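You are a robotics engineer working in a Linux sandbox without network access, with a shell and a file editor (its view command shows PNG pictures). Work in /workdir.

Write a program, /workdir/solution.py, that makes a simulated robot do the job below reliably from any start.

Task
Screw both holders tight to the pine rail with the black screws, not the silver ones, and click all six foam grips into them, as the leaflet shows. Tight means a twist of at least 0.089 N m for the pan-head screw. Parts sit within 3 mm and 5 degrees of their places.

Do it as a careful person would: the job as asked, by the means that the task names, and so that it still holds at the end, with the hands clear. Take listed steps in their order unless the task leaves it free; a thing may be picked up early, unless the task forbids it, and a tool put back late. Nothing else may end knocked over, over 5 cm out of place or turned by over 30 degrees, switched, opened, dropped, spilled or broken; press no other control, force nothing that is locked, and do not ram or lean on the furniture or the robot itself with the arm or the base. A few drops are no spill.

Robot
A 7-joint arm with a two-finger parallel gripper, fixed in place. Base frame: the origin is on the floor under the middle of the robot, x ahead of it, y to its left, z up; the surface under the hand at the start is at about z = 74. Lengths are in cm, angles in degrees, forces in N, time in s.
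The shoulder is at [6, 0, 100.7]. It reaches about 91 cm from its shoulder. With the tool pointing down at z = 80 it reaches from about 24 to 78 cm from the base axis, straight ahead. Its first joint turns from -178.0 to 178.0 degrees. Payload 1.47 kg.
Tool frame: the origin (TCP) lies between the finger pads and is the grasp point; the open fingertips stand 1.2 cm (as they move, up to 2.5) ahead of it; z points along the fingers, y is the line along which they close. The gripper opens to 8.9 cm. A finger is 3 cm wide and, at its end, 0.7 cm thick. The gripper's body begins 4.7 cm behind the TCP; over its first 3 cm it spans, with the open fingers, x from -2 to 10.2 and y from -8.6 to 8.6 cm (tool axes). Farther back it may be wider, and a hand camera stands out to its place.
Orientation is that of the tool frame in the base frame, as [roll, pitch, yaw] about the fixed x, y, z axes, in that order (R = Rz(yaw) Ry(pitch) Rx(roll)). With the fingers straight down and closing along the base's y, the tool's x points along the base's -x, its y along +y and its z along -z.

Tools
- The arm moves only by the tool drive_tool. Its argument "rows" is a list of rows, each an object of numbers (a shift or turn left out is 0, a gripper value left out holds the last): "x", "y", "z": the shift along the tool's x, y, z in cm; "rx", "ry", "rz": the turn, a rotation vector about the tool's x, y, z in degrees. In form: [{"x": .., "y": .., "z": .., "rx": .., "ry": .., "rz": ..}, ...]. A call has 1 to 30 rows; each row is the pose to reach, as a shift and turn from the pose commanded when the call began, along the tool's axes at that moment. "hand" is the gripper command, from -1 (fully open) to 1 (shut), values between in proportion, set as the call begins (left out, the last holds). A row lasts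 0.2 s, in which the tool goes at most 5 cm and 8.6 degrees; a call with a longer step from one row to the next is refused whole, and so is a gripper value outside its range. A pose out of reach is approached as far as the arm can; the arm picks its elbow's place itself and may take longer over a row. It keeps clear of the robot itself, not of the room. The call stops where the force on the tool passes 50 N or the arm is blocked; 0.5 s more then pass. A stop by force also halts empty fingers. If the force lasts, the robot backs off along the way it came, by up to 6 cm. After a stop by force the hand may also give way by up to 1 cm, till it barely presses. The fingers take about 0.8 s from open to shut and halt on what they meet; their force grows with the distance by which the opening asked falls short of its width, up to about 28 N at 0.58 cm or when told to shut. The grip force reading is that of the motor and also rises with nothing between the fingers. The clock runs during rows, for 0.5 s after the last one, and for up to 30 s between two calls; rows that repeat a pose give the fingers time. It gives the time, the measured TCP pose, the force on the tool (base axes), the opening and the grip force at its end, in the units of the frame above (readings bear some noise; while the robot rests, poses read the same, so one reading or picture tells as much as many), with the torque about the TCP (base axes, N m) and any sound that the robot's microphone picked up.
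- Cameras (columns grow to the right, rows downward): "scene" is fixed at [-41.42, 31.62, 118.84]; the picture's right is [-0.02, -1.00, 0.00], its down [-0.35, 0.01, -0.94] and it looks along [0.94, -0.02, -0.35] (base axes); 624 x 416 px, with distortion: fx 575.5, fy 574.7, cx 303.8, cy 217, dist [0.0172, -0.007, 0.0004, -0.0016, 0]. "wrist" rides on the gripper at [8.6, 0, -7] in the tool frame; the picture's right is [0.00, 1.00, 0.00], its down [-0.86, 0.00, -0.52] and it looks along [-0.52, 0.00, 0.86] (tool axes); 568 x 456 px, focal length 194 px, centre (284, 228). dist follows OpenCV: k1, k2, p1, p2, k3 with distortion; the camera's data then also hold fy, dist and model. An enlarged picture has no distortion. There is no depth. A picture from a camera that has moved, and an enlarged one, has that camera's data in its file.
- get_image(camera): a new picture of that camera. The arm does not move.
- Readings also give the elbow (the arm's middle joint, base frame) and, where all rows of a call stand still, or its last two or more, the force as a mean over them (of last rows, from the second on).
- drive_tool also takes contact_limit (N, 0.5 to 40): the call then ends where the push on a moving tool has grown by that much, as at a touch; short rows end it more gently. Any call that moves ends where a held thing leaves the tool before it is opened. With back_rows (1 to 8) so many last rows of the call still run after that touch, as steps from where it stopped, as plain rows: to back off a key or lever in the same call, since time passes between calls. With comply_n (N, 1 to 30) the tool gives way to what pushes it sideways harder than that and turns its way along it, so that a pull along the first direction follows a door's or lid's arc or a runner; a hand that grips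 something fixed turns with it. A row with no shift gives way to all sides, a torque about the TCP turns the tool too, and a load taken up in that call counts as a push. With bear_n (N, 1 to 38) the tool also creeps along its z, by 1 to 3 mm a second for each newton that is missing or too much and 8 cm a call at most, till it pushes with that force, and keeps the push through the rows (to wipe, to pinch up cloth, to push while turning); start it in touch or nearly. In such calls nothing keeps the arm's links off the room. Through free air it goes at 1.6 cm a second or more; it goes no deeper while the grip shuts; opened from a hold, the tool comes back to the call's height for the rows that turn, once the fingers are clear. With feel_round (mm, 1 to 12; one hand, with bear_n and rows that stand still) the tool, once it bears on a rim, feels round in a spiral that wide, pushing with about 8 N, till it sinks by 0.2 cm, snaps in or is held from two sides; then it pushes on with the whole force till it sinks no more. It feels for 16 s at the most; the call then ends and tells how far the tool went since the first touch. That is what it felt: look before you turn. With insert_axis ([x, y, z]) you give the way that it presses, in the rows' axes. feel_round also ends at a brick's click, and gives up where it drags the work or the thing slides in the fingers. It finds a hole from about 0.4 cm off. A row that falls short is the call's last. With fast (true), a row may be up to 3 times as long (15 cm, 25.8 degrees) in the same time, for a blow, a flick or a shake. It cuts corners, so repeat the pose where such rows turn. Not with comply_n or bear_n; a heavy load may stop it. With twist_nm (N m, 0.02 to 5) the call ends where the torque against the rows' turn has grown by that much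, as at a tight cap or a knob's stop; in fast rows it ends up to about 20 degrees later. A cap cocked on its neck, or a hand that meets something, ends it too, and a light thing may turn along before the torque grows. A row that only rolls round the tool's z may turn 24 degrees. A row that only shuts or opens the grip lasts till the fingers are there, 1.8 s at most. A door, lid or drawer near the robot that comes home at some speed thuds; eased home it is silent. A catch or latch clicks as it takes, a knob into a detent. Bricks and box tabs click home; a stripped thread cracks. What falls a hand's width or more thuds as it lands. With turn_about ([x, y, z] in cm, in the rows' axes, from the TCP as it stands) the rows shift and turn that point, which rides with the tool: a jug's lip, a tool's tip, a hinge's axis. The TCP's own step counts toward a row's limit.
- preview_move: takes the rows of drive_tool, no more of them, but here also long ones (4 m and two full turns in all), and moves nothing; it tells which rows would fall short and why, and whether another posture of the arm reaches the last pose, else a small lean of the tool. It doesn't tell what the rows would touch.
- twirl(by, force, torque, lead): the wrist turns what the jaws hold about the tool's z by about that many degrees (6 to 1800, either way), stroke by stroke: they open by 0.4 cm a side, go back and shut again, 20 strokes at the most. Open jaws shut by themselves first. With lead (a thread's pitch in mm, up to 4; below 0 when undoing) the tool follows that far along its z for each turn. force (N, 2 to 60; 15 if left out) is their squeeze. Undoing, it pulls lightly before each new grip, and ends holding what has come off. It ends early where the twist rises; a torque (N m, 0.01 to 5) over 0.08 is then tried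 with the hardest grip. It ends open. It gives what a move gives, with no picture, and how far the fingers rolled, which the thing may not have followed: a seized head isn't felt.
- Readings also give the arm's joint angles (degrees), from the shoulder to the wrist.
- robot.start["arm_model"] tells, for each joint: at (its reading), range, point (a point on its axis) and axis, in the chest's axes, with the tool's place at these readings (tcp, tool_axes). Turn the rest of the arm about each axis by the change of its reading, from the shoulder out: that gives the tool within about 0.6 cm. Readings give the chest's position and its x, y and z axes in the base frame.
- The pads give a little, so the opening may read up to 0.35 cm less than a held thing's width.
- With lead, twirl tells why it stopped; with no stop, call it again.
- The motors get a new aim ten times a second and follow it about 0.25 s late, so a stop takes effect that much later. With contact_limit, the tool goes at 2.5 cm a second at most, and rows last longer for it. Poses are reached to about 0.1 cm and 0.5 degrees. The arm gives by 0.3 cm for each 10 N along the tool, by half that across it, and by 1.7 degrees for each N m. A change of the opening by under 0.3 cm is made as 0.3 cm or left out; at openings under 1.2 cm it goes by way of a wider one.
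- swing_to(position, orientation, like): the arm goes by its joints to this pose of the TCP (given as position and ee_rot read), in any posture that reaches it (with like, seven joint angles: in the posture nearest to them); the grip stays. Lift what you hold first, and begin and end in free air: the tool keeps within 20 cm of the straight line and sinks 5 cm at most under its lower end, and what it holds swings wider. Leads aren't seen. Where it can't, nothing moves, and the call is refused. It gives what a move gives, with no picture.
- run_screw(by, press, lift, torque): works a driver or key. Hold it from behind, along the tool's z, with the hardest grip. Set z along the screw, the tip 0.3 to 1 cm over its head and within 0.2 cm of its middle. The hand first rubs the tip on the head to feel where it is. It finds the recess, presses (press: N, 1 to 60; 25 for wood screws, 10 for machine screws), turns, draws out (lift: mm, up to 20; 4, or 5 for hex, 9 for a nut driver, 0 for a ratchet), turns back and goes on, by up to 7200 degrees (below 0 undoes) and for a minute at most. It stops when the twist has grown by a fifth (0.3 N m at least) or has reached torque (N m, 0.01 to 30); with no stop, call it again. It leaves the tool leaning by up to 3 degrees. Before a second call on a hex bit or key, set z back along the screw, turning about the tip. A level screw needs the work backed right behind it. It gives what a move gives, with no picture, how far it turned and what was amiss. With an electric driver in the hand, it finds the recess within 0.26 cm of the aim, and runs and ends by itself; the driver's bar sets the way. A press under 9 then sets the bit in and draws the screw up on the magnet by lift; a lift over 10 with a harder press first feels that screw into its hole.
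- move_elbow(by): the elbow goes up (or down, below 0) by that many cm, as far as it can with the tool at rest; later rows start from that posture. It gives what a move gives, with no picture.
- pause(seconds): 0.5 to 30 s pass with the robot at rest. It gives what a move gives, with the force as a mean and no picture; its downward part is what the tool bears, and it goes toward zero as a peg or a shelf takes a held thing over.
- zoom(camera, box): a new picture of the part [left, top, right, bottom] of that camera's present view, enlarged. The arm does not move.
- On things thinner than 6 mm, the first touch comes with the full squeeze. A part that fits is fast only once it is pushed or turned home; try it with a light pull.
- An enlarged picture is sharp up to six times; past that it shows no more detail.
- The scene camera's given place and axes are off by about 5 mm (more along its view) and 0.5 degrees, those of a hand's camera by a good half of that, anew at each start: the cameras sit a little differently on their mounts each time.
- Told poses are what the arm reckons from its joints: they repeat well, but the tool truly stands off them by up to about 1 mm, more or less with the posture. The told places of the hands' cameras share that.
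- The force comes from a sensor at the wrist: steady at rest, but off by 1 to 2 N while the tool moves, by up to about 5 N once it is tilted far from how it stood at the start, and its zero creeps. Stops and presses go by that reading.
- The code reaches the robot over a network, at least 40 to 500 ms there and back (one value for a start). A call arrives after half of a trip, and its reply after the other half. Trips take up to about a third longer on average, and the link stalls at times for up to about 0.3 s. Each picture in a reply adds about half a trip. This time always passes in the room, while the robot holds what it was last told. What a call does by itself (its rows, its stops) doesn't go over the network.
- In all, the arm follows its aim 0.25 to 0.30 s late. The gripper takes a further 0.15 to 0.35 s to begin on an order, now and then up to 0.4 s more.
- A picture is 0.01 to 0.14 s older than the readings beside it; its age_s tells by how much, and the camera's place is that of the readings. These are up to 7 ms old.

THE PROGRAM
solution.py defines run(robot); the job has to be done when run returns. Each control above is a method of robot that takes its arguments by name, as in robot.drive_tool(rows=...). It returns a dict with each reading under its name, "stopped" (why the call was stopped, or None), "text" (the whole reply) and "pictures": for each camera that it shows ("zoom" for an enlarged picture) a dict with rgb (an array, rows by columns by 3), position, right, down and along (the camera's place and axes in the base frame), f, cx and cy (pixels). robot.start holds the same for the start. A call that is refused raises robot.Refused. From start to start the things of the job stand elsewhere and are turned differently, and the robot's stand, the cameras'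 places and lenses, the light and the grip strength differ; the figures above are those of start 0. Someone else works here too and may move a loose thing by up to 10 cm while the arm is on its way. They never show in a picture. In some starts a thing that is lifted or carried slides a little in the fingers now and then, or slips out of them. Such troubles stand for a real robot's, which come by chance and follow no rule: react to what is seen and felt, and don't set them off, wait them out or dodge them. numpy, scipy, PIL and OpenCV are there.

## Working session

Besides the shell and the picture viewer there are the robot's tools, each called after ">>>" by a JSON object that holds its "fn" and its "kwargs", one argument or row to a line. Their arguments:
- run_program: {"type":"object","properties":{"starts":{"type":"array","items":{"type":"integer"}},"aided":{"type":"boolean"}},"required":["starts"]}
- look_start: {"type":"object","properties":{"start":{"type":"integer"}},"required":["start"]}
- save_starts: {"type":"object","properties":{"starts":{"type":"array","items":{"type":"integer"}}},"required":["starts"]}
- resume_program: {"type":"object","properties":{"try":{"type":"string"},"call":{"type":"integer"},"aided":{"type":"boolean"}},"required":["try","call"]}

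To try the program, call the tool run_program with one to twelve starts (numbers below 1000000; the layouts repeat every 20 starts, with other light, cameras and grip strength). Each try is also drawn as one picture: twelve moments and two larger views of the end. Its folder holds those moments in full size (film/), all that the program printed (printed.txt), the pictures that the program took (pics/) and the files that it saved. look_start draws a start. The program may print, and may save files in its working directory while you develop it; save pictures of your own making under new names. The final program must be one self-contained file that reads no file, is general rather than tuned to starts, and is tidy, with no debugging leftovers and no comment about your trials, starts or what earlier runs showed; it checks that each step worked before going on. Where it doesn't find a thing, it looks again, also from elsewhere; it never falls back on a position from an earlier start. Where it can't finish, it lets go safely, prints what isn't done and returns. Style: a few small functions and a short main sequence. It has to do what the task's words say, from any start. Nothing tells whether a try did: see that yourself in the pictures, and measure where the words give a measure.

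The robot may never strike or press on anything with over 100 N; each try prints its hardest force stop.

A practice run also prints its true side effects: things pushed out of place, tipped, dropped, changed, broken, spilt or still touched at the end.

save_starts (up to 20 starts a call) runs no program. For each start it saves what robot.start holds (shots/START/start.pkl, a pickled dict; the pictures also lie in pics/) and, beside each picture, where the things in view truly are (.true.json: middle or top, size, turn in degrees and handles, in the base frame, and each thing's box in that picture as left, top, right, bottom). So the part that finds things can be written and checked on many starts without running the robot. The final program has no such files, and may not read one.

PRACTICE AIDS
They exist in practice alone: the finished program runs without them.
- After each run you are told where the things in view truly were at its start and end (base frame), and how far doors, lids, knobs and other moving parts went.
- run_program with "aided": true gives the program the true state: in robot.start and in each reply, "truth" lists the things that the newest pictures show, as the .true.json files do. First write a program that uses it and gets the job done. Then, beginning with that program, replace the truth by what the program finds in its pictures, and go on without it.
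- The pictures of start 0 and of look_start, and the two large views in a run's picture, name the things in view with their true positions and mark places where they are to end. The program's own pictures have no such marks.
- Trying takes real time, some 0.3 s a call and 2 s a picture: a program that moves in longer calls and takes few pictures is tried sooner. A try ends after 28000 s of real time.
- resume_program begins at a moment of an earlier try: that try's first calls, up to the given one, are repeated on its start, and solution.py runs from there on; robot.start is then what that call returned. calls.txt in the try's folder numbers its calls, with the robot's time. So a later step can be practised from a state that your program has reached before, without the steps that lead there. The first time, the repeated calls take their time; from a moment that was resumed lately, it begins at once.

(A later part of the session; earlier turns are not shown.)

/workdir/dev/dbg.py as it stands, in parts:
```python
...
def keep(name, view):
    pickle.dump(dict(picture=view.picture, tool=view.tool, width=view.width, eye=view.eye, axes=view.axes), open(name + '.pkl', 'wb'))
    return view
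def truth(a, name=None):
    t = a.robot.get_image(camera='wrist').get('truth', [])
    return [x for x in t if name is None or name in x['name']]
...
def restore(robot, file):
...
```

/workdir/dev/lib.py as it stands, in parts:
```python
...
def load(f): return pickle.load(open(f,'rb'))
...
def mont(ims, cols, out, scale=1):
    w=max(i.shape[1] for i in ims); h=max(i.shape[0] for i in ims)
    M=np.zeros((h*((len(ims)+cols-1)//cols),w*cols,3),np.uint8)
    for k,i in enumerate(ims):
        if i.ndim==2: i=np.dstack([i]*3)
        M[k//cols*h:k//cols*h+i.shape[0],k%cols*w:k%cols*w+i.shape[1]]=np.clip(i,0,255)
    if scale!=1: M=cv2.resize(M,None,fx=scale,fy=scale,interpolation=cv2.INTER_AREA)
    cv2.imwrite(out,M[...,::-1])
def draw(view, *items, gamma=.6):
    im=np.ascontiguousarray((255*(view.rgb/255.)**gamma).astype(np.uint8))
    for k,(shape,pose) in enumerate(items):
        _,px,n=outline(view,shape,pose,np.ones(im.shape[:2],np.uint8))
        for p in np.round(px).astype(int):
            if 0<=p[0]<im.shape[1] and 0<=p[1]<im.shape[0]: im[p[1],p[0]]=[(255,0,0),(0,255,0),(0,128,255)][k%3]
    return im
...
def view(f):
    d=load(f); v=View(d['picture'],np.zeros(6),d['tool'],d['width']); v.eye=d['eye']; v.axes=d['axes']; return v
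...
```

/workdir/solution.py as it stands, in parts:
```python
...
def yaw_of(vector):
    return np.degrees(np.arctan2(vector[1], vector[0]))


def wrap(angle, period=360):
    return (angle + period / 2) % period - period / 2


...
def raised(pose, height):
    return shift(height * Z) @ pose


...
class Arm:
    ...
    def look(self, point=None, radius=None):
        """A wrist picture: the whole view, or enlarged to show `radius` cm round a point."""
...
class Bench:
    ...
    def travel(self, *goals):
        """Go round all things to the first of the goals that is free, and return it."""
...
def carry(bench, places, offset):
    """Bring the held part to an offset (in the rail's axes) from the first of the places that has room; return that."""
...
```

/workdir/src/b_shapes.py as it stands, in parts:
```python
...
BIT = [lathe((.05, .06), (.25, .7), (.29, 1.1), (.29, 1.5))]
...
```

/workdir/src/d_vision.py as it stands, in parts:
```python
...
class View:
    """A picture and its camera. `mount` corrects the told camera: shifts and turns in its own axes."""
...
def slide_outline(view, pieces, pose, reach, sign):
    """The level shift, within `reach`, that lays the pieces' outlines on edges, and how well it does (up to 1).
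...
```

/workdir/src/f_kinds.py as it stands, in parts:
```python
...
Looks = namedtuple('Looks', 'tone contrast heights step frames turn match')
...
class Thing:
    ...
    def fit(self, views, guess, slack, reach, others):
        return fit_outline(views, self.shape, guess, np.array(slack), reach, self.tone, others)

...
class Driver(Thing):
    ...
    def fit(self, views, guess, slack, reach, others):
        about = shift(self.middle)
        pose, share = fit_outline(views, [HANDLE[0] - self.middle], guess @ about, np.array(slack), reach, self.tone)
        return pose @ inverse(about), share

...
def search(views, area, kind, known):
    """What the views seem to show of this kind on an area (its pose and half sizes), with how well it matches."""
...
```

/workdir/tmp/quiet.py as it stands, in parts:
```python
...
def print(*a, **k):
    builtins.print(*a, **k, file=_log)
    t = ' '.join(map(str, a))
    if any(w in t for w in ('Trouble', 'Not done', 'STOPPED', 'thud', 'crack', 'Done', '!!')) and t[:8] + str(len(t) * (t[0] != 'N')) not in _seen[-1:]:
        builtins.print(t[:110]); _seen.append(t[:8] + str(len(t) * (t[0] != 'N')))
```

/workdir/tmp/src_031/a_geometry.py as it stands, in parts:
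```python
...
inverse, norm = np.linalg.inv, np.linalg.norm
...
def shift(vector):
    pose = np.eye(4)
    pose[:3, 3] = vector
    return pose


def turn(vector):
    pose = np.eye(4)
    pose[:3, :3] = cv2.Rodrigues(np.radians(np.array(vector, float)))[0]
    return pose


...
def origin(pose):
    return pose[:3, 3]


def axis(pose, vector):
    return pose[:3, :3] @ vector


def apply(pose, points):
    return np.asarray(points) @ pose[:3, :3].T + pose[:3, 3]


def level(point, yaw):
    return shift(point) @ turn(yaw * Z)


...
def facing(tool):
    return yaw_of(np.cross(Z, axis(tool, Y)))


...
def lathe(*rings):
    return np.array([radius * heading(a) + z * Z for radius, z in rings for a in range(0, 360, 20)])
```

View /workdir/tmp/a.png

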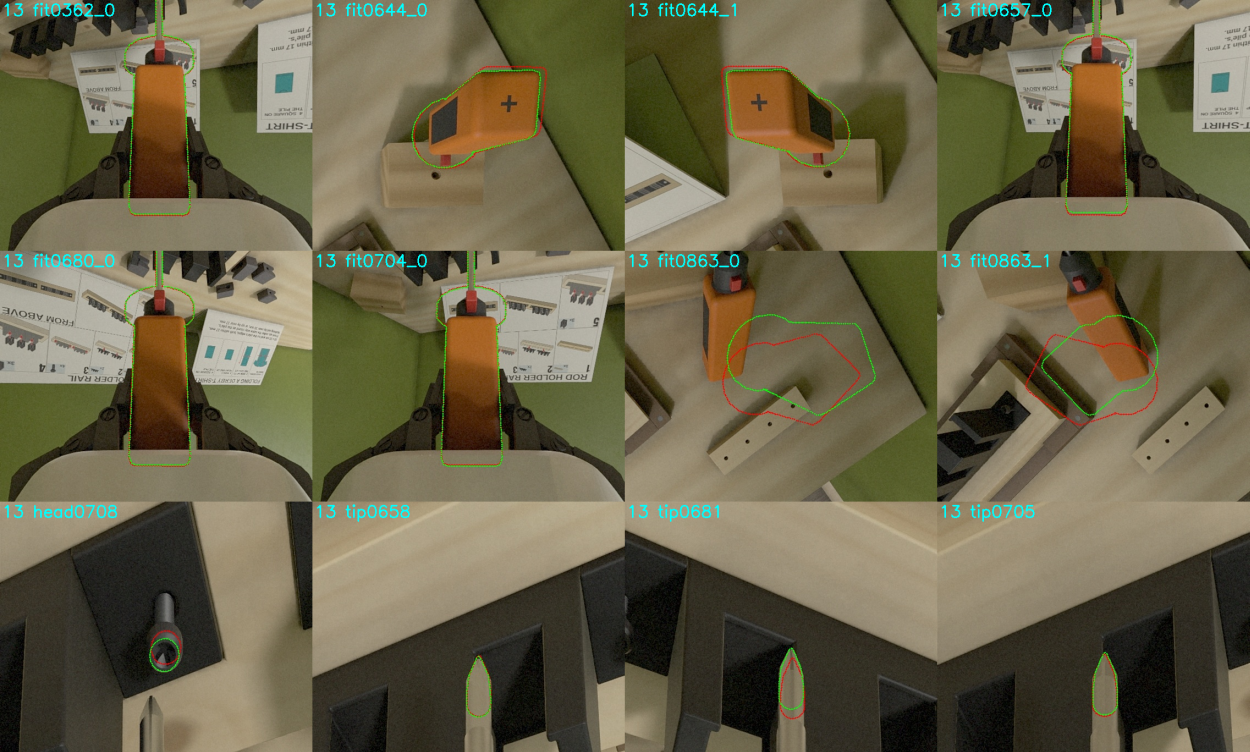

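```bash
cd /workdir && grep -h "  touch\|  press.*\] *$" runs/0{47,51}_*/log.txt | grep -A1 touch | grep -v "^--" | paste - - | sed 's/  */ /g' | cut -c1-100; awk '$1>=648 && $1<=657' runs/051_start13/trace.txt | cut -c1-110; python - <<'E'
exec(open('/workdir/dev/lib.py').read())
for f in sorted(glob.glob('/workdir/runs/051_start13/survey*.pkl'))[:3]:
    v,st,seen=load(f); R=st['d']['rail']
    for t in {t['name']:t for T in seen.values() for t in T if 'tool block' in t['name']}.values(): print(f[-8:],apply(inverse(R),t['centre']),t['yaw'],t.get('size'),t.get('tilt'))
E
```

```text
 touch -0.01 [ 0. -0.05 -0.01]	 press 5 -1.23 11.31 [-0.1 -0.36 0.4 ]
 touch 0.16 [0.05 0.06 0.16]	 press 6 -1.2 12.24 [ 0.11 -0.29 0.37]
 touch -0.14 [-0.01 -0.1 -0.14]	 press 5 -1.33 10.55 [-0.19 -0.14 0.36]
 touch -0.03 [ 0.04 -0.03 -0.03]	 press 5 -1.24 9.08 [ 0.1 -0.1 0.42]
 touch 0.18 [-0.06 0.12 0.18]	 press 5 -1.24 8.95 [-0.16 -0.06 0.26]
 touch 0.16 [-0.02 -0.02 0.16]	 press 5 -1.2 8.26 [ 0.19 -0.48 0.53]
 touch -0.2 [ 0. 0. -0.2]	 press 4 -1.41 8.06 [ 0.05 -0.06 0.48]
 touch -0.04 [-0.04 0.01 -0.03]	 press 5 -1.3 9.57 [0.01 0.12 0.33]
 touch 0.05 [ 0.05 -0.08 0.05]	 press 5 -1.21 11.64 [-0.34 0.21 0.43]
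 touch -0.08 [ 0.01 -0.02 -0.08]	 press 5 -1.32 11.09 [ 0.07 -0.23 0.38]
 touch 0.09 [-0.03 0.13 0.09]	 press 5 -1.32 8.75 [-0.09 0.53 0.4 ]
 touch -0.08 [ 0.04 -0.06 -0.08]	 press 5 -1.31 10.74 [-0.21 0.36 0.4 ]
 touch 0.06 [ 0.02 -0.02 0.06]	 press 5 -1.22 9.44 [-0.26 -0.34 0.33]
 touch -0.05 [ 0.02 -0.08 -0.05]	 press 5 -1.26 9.81 [ 0.12 -0.22 0.41]
 touch 0.2 [-0.09 0.07 0.2 ]	 press 5 -1.22 8.61 [-0.28 -0.15 0.37]
 touch 0.14 [0.06 0.08 0.14]	 press 6 -1.22 9.77 [ 0.08 -0.34 0.37]
 touch 0.23 [-0.02 -0.13 0.22]	 press 5 -0.98 7.92 [0.18 0.01 0.35]
 touch 0.36 [0.05 0.08 0.36]	 press 5 -1.07 7.86 [-0.17 -0.11 0.49]
 touch -0.05 [-0.03 -0.03 -0.05]	 press 6 -1.29 13.17 [ 0.07 -0.1 0.47]
 touch 0.03 [0.01 0.07 0.04]	 press 5 -1.31 10.11 [-0.23 0.1 0.41]
 touch -0.04 [ 0. -0.02 -0.04]	 press 5 -1.26 10.72 [-0.17 0.03 0.27]
 touch -0.04 [ 0.04 0.06 -0.04]	 press 5 -1.31 9.32 [0.02 0.14 0.39]
 touch 0.0 [0.02 0.22 0.01]	 press 6 -1.02 21.21 [-0.71 -0.11 -0.06]
 touch 0.25 [-0. 0.08 0.25]	 press 5 -1.18 9.02 [-0.44 0.3 0.4 ]
 touch 0.05 [-0.06 0.07 0.05]	 press 5 -1.26 10.31 [ 0.37 -0.11 0.39]
 touch -0.04 [ 0.04 -0.06 -0.04]	 press 4 -1.25 7.4 [-0.55 0.42 0.41]
 touch -0.04 [-0.04 -0.07 -0.05]	 press 5 -1.23 11.42 [-0.09 0.72 0.41]
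649 drive 938.4 n1 h c p[85.68, 15.73, 98.56] F[0.2, -0.3, 0.9] w6.16 f0.1 
650 drive 942.2 n16 h c2.5 p[85.68, 15.75, 92.5] F[-0.1, 0.1, 0.5] w6.16 f0.0 
651 drive 944.3 n7 h c2.5 p[85.67, 15.8, 91.85] F[0.0, -0.2, 0.6] w6.16 f0.0 
652 drive 946.3 n5 h1.0 c p[85.67, 15.79, 91.86] F[0.1, 0.0, 0.7] w4.21 f28.3 
653 drive 949.4 n12 h c p[85.76, 15.82, 99.89] F[-0.2, 0.1, -3.1] w4.21 f27.4 
654 drive 956.1 n30 h c p[62.75, 28.68, 100.97] F[-0.1, -0.2, -2.8] w4.21 f27.6 
655 drive 962.7 n30 h c p[39.97, 41.69, 102.0] F[0.2, 0.2, -2.7] w4.21 f28.1 
656 drive 964.4 n5 h c p[36.87, 43.42, 102.02] F[0.1, 0.0, -2.8] w4.21 f27.9 
0071.pkl [37.33 10.14  3.6 ] -77.0 [10.5, 7.0, 7.0] 0
0639.pkl [35.56  7.1   3.6 ] -77.0 [10.5, 7.0, 7.0] 0
0782.pkl [35.63  7.17  3.6 ] -76.0 [10.5, 7.0, 7.0] 0
```

```bash
cd /workdir && cat > tmp/dh.py <<'E'
exec(open('/workdir/dev/lib.py').read())
import re,os
slacks=eval(sys.argv[1]); E=[[] for _ in slacks]
for log in sorted(glob.glob('/workdir/runs/04[7]_*/log.txt')+glob.glob('/workdir/runs/051_*/log.txt')):
    d=os.path.dirname(log)
    for m in re.finditer(r'fit (\d+) screwd H (\S+) .*err \[(.*)\] tilt (\d+)',open(log).read()):
        n=int(m[1]); k,p0,p1,st=load(f'{d}/pose{n:04d}.pkl'); R=st['d']['rail']; v=view(f'{d}/fit{n:04d}_0.pkl')
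        true=apply(p1,15.3*Z)-axis(R,np.array(m[3].split(),float))
        F=level((0,0,0),facing(v.tool)); s=f'{d[-10:]} {n} t{m[4]}'
        for e,sl in zip(E,slacks):
            p,sh=Driver(p0).fit([v],p0,sl,0.8,[])
            er=axis(inverse(F),apply(p,15.3*Z)-true); e.append(er)
            s+=f' | {sh:.2f} {er} {np.degrees(axis(inverse(F)@p,Z)[:2]).round(1)}'
        if len(sys.argv)>2: print(s)
for e in E: print(np.mean(e,0),np.std(e,0))
E
python tmp/dh.py "[(.02,.02,.5,.1,.1,0),(.5,.02,.5,.3,3,1)]" v
```

```text
47_start10 337 t0 | 0.74 [ 0.1  -0.05 -0.05] [-0.4  0.1] | 0.82 [-0.03 -0.04 -0.12] [-1.9  0.2]
47_start10 361 t1 | 0.56 [ 0.01 -0.14 -0.04] [ 0.3 -0.1] | 0.84 [ 0.07 -0.14  0.01] [-2.1  0.2]
47_start10 387 t0 | 0.75 [ 0.08 -0.04 -0.08] [-0.2  0.1] | 0.83 [ 0.   -0.04 -0.12] [-1.6 -0. ]
47_start10 411 t0 | 0.67 [-0.   -0.09 -0.08] [-0.1 -0. ] | 0.84 [-0.2  -0.09 -0.19] [-0.6  0.2]
47_start11 495 t2 | 0.87 [ 0.12  0.01 -0.02] [ 0.3 -0.3] | 0.88 [ 0.06  0.01 -0.03] [ 0.6 -0.3]
47_start11 518 t0 | 0.75 [-0.04 -0.01  0.04] [0.1 0.3] | 0.87 [-0.17 -0.   -0.02] [-1.9  0.3]
47_start11 539 t0 | 0.71 [ 0.01  0.04 -0.19] [-0.3 -0.2] | 0.78 [-0.04  0.05 -0.12] [-2.1 -0.2]
47_start11 560 t0 | 0.81 [-0.06 -0.03 -0.08] [-0.1  0.1] | 0.91 [-0.18 -0.03  0.02] [-2.3  0.2]
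047_start8 470 t2 | 0.86 [ 0.08 -0.02  0.04] [-0.3 -0.1] | 0.86 [-0.01 -0.03 -0.02] [ 0.3 -0. ]
047_start8 493 t1 | 0.68 [-0.06 -0.06 -0.13] [0.1 0. ] | 0.67 [-0.08 -0.06 -0.13] [-0.2 -0. ]
047_start8 516 t0 | 0.85 [-0.04  0.02 -0.1 ] [0.  0.1] | 0.87 [ 0.05  0.03 -0.04] [-1.9  0.3]
047_start8 539 t1 | 0.82 [-0.02 -0.05 -0.15] [-0.1  0. ] | 0.82 [-0.1  -0.06 -0.19] [-1.4 -0. ]
51_start10 341 t0 | 0.73 [ 0.11 -0.01 -0.09] [0.2 0.1] | 0.85 [-0.07 -0.01 -0.18] [-1.5  0. ]
51_start10 364 t0 | 0.46 [ 0.04 -0.09 -0.04] [-0.4 -0. ] | 0.57 [-0.17 -0.07 -0.15] [-3.3  0.1]
51_start10 388 t0 | 0.79 [ 0.05 -0.1  -0.06] [-0.4 -0. ] | 0.83 [-0.03 -0.1  -0.1 ] [-1.8 -0. ]
51_start10 410 t0 | 0.74 [ 0.01 -0.05 -0.04] [-0.   0.1] | 0.84 [-0.25 -0.04 -0.18] [-2.1  0.1]
51_start12 611 t4 | 0.49 [0.37 0.06 0.21] [-0.1  0.2] | 0.90 [-0.03  0.04 -0.02] [2.7 0.3]
51_start12 633 t1 | 0.70 [ 0.33 -0.02  0.15] [ 0.1 -0.1] | 0.79 [ 0.15 -0.    0.09] [-1.9 -0. ]
51_start12 656 t1 | 0.38 [0.53 0.01 0.32] [0.3 0. ] | 0.91 [0.1  0.03 0.06] [-1.2 -0.2]
51_start12 767 t1 | 0.86 [-0.01  0.07 -0.03] [-0.2 -0.2] | 0.90 [0.06 0.07 0.02] [-2.  -0.4]
51_start12 793 t0 | 0.83 [-0.   -0.03 -0.08] [ 0.  -0.2] | 0.83 [-0.01 -0.02 -0.08] [-0.5 -0.1]
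51_start13 362 t3 | 0.39 [ 0.39 -0.09  0.03] [-0.2  0.1] | 0.91 [-0.07 -0.11 -0.21] [0.9 0.1]
51_start13 657 t0 | 0.83 [ 0.05 -0.08 -0.12] [-0.1  0.1] | 0.84 [-0.08 -0.08 -0.19] [-1.1  0.1]
51_start13 680 t1 | 0.47 [-0.04 -0.01 -0.17] [-0.1 -0.1] | 0.76 [ 0.17 -0.01 -0.04] [-1.1  0.1]
51_start13 704 t0 | 0.74 [ 0.01 -0.1  -0.17] [0.1 0.1] | 0.81 [-0.05 -0.11 -0.2 ] [-2.3  0. ]
51_start14 549 t3 | 0.82 [ 0.12  0.02 -0.01] [ 0.2 -0. ] | 0.86 [ 0.07  0.02 -0.04] [0.3 0.2]
51_start14 572 t1 | 0.51 [-0.02  0.01 -0.08] [-0.5 -0. ] | 0.81 [ 0.13 -0.    0.03] [-4.3  0.2]
51_start14 594 t1 | 0.80 [-0.04  0.   -0.05] [0.1 0.1] | 0.82 [-0.11 -0.   -0.08] [-1.2  0.3]
51_start14 614 t0 | 0.74 [ 0.08  0.04 -0.05] [ 0.1 -0. ] | 0.84 [-0.22  0.05 -0.23] [-2.4  0. ]
[ 0.07 -0.03 -0.04] [0.15 0.05 0.11]
[-0.04 -0.03 -0.08] [0.11 0.05 0.09]
```

```bash
cd /workdir && cat > tmp/dh.py <<'E'
exec(open('/workdir/dev/lib.py').read())
import re,os
plans=eval(sys.argv[1]); E=[[] for _ in plans]
def tip(p,t):
    off,m=slide_outline(t,BIT,p,1.3,-1); lever=origin(p)-origin(t.tool)
    tilt=turn(np.degrees(np.cross(lever,off)/(lever@lever)))
    return shift(origin(p)+off)@tilt@shift(-origin(p))@p,m
for log in sorted(glob.glob('/workdir/runs/04[7]_*/log.txt')+glob.glob('/workdir/runs/051_*/log.txt')):
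    d=os.path.dirname(log)
    for m in re.finditer(r'fit (\d+) screwd H (\S+) .*err \[(.*)\] tilt (\d+)',open(log).read()):
        n=int(m[1]); k,p0,p1,st=load(f'{d}/pose{n:04d}.pkl'); R=st['d']['rail']; v=view(f'{d}/fit{n:04d}_0.pkl')
        if not os.path.exists(f'{d}/tip{n+1:04d}.pkl'): continue
        t=view(f'{d}/tip{n+1:04d}.pkl')
        true=apply(p1,15.3*Z)-axis(R,np.array(m[3].split(),float))+(R[2,3]-74)*Z
        F=level((0,0,0),facing(v.tool)); s=f'{d[-10:]} {n} t{m[4]}'
        for e,plan in zip(E,plans):
            p=p0
            for sl in plan:
                p,sh=Driver(p0).fit([v],p,sl,0.8,[]); p,ma=tip(p,t)
            er=axis(inverse(F),apply(p,15.3*Z)-true); e.append(er)
            s+=f' | {sh:.2f} {ma:.2f} {er} {np.degrees(axis(inverse(F)@p,Z)[0]).round(1)}'
        if len(sys.argv)>2: print(s)
for e in E: print(np.mean(e,0),np.std(e,0),abs(np.array(e)).max(0))
E
python tmp/dh.py "[[(.5,.02,.5,.3,3,0),(.3,.02,.3,.1,.1,0)]]" v | cut -c1-70 | paste - -;  python tmp/dh.py "[[(.5,.02,.5,.3,3,0)],[(.5,.02,.5,.3,1,0),(.3,.02,.3,.1,.1,0)],[(.3,.02,.3,.1,.1,0)]*2]"
```

```text
47_start10 337 t0 | 0.82 0.68 [-0.05 -0.05 -0.11] -0.8	47_start10 361 t1 | 0.57 0.76 [-0.03 -0.14 -0.03] 0.2
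47_start10 387 t0 | 0.83 0.72 [-0.   -0.04 -0.1 ] -0.3	47_start10 411 t0 | 0.84 0.64 [-0.2  -0.1  -0.17] -0.8
47_start11 495 t2 | 0.88 0.67 [ 0.04  0.01 -0.05] 1.3	47_start11 518 t0 | 0.88 0.66 [-0.17 -0.   -0.02] -1.6
47_start11 539 t0 | 0.80 0.61 [-0.06  0.04 -0.13] -0.8	47_start11 560 t0 | 0.91 0.62 [-0.2  -0.03  0.02] -1.5
047_start8 470 t2 | 0.85 0.65 [-0.02 -0.01 -0.01] 1.1	047_start8 493 t1 | 0.69 0.61 [-0.08 -0.06 -0.13] -0.8
047_start8 516 t0 | 0.86 0.66 [ 0.04  0.02 -0.02] -0.5	047_start8 539 t1 | 0.83 0.64 [-0.1  -0.04 -0.17] -1.3
51_start10 341 t0 | 0.86 0.71 [-0.09 -0.02 -0.16] -0.4	51_start10 364 t0 | 0.62 0.75 [-0.29 -0.07 -0.19] -1.4
51_start10 388 t0 | 0.85 0.71 [-0.03 -0.09 -0.06] -0.6	51_start10 410 t0 | 0.81 0.65 [-0.25 -0.04 -0.15] -1.3
51_start12 611 t4 | 0.90 0.68 [-0.05  0.03 -0.04] 3.7	51_start12 633 t1 | 0.60 0.72 [ 0.04 -0.    0.01] 0.2
51_start12 767 t1 | 0.90 0.73 [0.05 0.06 0.02] -0.7	51_start12 793 t0 | 0.84 0.72 [-0.02 -0.04 -0.07] -0.4
51_start13 657 t0 | 0.84 0.63 [-0.09 -0.09 -0.08] -0.4	51_start13 680 t1 | 0.70 0.74 [ 0.06 -0.02  0.  ] -0.9
51_start13 704 t0 | 0.73 0.67 [-0.05 -0.1  -0.08] -0.3	51_start14 549 t3 | 0.81 0.68 [0.05 0.02 0.01] 2.6
51_start14 572 t1 | 0.77 0.67 [ 0.16 -0.02  0.13] -1.3	51_start14 594 t1 | 0.84 0.66 [-0.1   0.01 -0.01] -1.2
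51_start14 614 t0 | 0.85 0.70 [-0.24  0.03 -0.17] -1.4	[-0.06 -0.03 -0.07] [0.11 0.05 0.08] [0.29 0.14 0.19]
[-0.1  -0.02 -0.06] [0.09 0.05 0.08] [0.32 0.12 0.17]
[-0.05 -0.03 -0.06] [0.12 0.05 0.08] [0.28 0.13 0.19]
[-0.04 -0.03 -0.06] [0.11 0.05 0.08] [0.24 0.14 0.19]
```

```bash
cd /workdir && python - <<'E'
exec(open('/workdir/dev/lib.py').read())
for f in sorted(glob.glob('/workdir/runs/04[67]_*/survey00*.pkl')+glob.glob('/workdir/runs/051_*/survey00*.pkl')):
    v,st,seen=load(f); g=sorted(glob.glob(f[:-14]+'stage??.pkl'))
    if not g: continue
    s=load(g[0])['d']['stand']; t=[t for T in seen.values() for t in T if 'tool block' in t['name']][0]
    print(f.split('/')[3][-7:], round(wrap(yaw_of(axis(s,X))-t['yaw'],180)), end='; ')
E
cat > tmp/t.py <<'E'
def run(robot):
    b = restore(robot, '/workdir/runs/051_start13/pose0707.pkl'); a = b.arm
    b.stand = level([*b.stand[:2,3], b.rail[2,3]+.6], yaw_of(axis(b.stand, X)))
    top = raised(b.stand, 6.5); fw = level((0,0,0), yaw_of(axis(b.stand @ b.grasp, Z)))
    for k, side in enumerate((6, -6)):
        b.travel(shift(axis(fw, (-7, side, 13))) @ b.stand @ b.grasp)
        keep(f'blk{k}', a.look(origin(top), 13))
    t = truth(a, 'tool block')[0]; print(t['centre'], origin(top))
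    st = shift((np.array(t['centre']) - origin(b.stand)) * (1,1,0)) @ b.stand
    carry(b, [st], 9 * Z)
    keep('blk2', a.look(origin(raised(st, 6.5)), 2.5)); pickle.dump((b.stand, st), open('st.pkl', 'wb'))
E
cat src/*.py dev/dbg.py tmp/t.py > solution.py
```

```text
start10 -89; start11 -85; start12 -1; _start8 -90; start10 -89; start12 -1; start13 2; start14 3; 
```

>>> {"fn": "resume_program", "kwargs": {
  "try": "051_start13",
  "call": 727,
  "aided": true
}}

```text
start 13: the program ran to its end; ended at 1134 s after 12 calls; force stops 0; side effects: hr tools power is still touched; picture: runs/052_start13/film.png
truly, at the start (base frame, cm): three-slot holder middle [26.0, 39.5, 77.0], turned 177.0 degrees; three-slot holder middle [41.1, 19.5, 77.0], turned 101.0 degrees; foam grip middle [9.6, 56.8, 75.3], turned 31.0 degrees; foam grip middle [33.7, 57.4, 75.3], turned -130.0 degrees; foam grip middle [29.4, 61.0, 75.3], turned -49.0 degrees; foam grip middle [37.5, 63.9, 75.3], turned 177.0 degrees; foam grip middle [54.7, 46.4, 75.3], turned -59.0 degrees; foam grip middle [26.3, 71.8, 75.3], turned -48.0 degrees; pan-head screw middle [54.3, 12.2, 74.3], turned 115.0 degrees; boxed screw middle [14.3, 46.5, 74.7], turned 85.0 degrees; boxed screw middle [16.2, 48.4, 74.7], turned -147.0 degrees; screw carton middle [13.6, 48.6, 74.8], turned -41.0 degrees; boxed screw middle [11.4, 49.1, 74.7], turned -102.0 degrees; boxed screw middle [13.1, 50.8, 74.7], turned -88.0 degrees; rack top rail middle [52.5, 35.1, 75.9], turned -45.0 degrees
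truly, at the end (base frame, cm): three-slot holder middle [44.4, 43.1, 80.5], turned 135.0 degrees; three-slot holder middle [60.7, 26.9, 80.5], turned 135.0 degrees; foam grip middle [9.6, 56.8, 75.3], turned 31.0 degrees; foam grip middle [33.7, 57.4, 75.3], turned -130.0 degrees; foam grip middle [29.4, 61.0, 75.3], turned -49.0 degrees; foam grip middle [37.5, 63.9, 75.3], turned 177.0 degrees; foam grip middle [54.7, 46.4, 75.3], turned -59.0 degrees; foam grip middle [26.3, 71.8, 75.3], turned -48.0 degrees; pan-head screw middle [54.1, 33.5, 78.5], turned 147.0 degrees; electric cross screwdriver middle [82.7, 15.0, 98.6], turned -77.0 degrees; way bar (green end pushed in: it drives in; red: o middle [82.4, 14.9, 93.6], slid to 0.5 (shut -0.5, open 0.5); electric cross screwdriver shaft middle [83.1, 15.0, 88.2], turned to -13142.1 degrees (shut 0.0, open 360.0); tool block middle [82.7, 15.0, 77.5], turned -77.0 degrees; screw block middle [65.6, 0.8, 75.1], turned -45.0 degrees; leaflet middle [73.0, 52.1, 87.3], turned -56.0 degrees; rack top rail middle [52.5, 35.0, 75.9], turned -45.0 degrees
truly, parts that move: way bar (green end pushed in: it drives in; red: o slides from -5 (shut) to 5 (open) mm: 5 at the start, 5 to 5 on the way, 5 at the end; electric cross screwdriver shaft turns from 0 (shut) to 360 (open) degrees: -13142.1 at the start, -13142.1 to -13142.1 on the way, -13142.1 at the end
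  travel off 6 0.06 [ 42.  36. -48.  85.  58.  30. 138.] [  3.  26.   4.  89.  10.  19. 165.]
[82.7, 15.0, 77.5] [86.63 16.01 81.  ]
```

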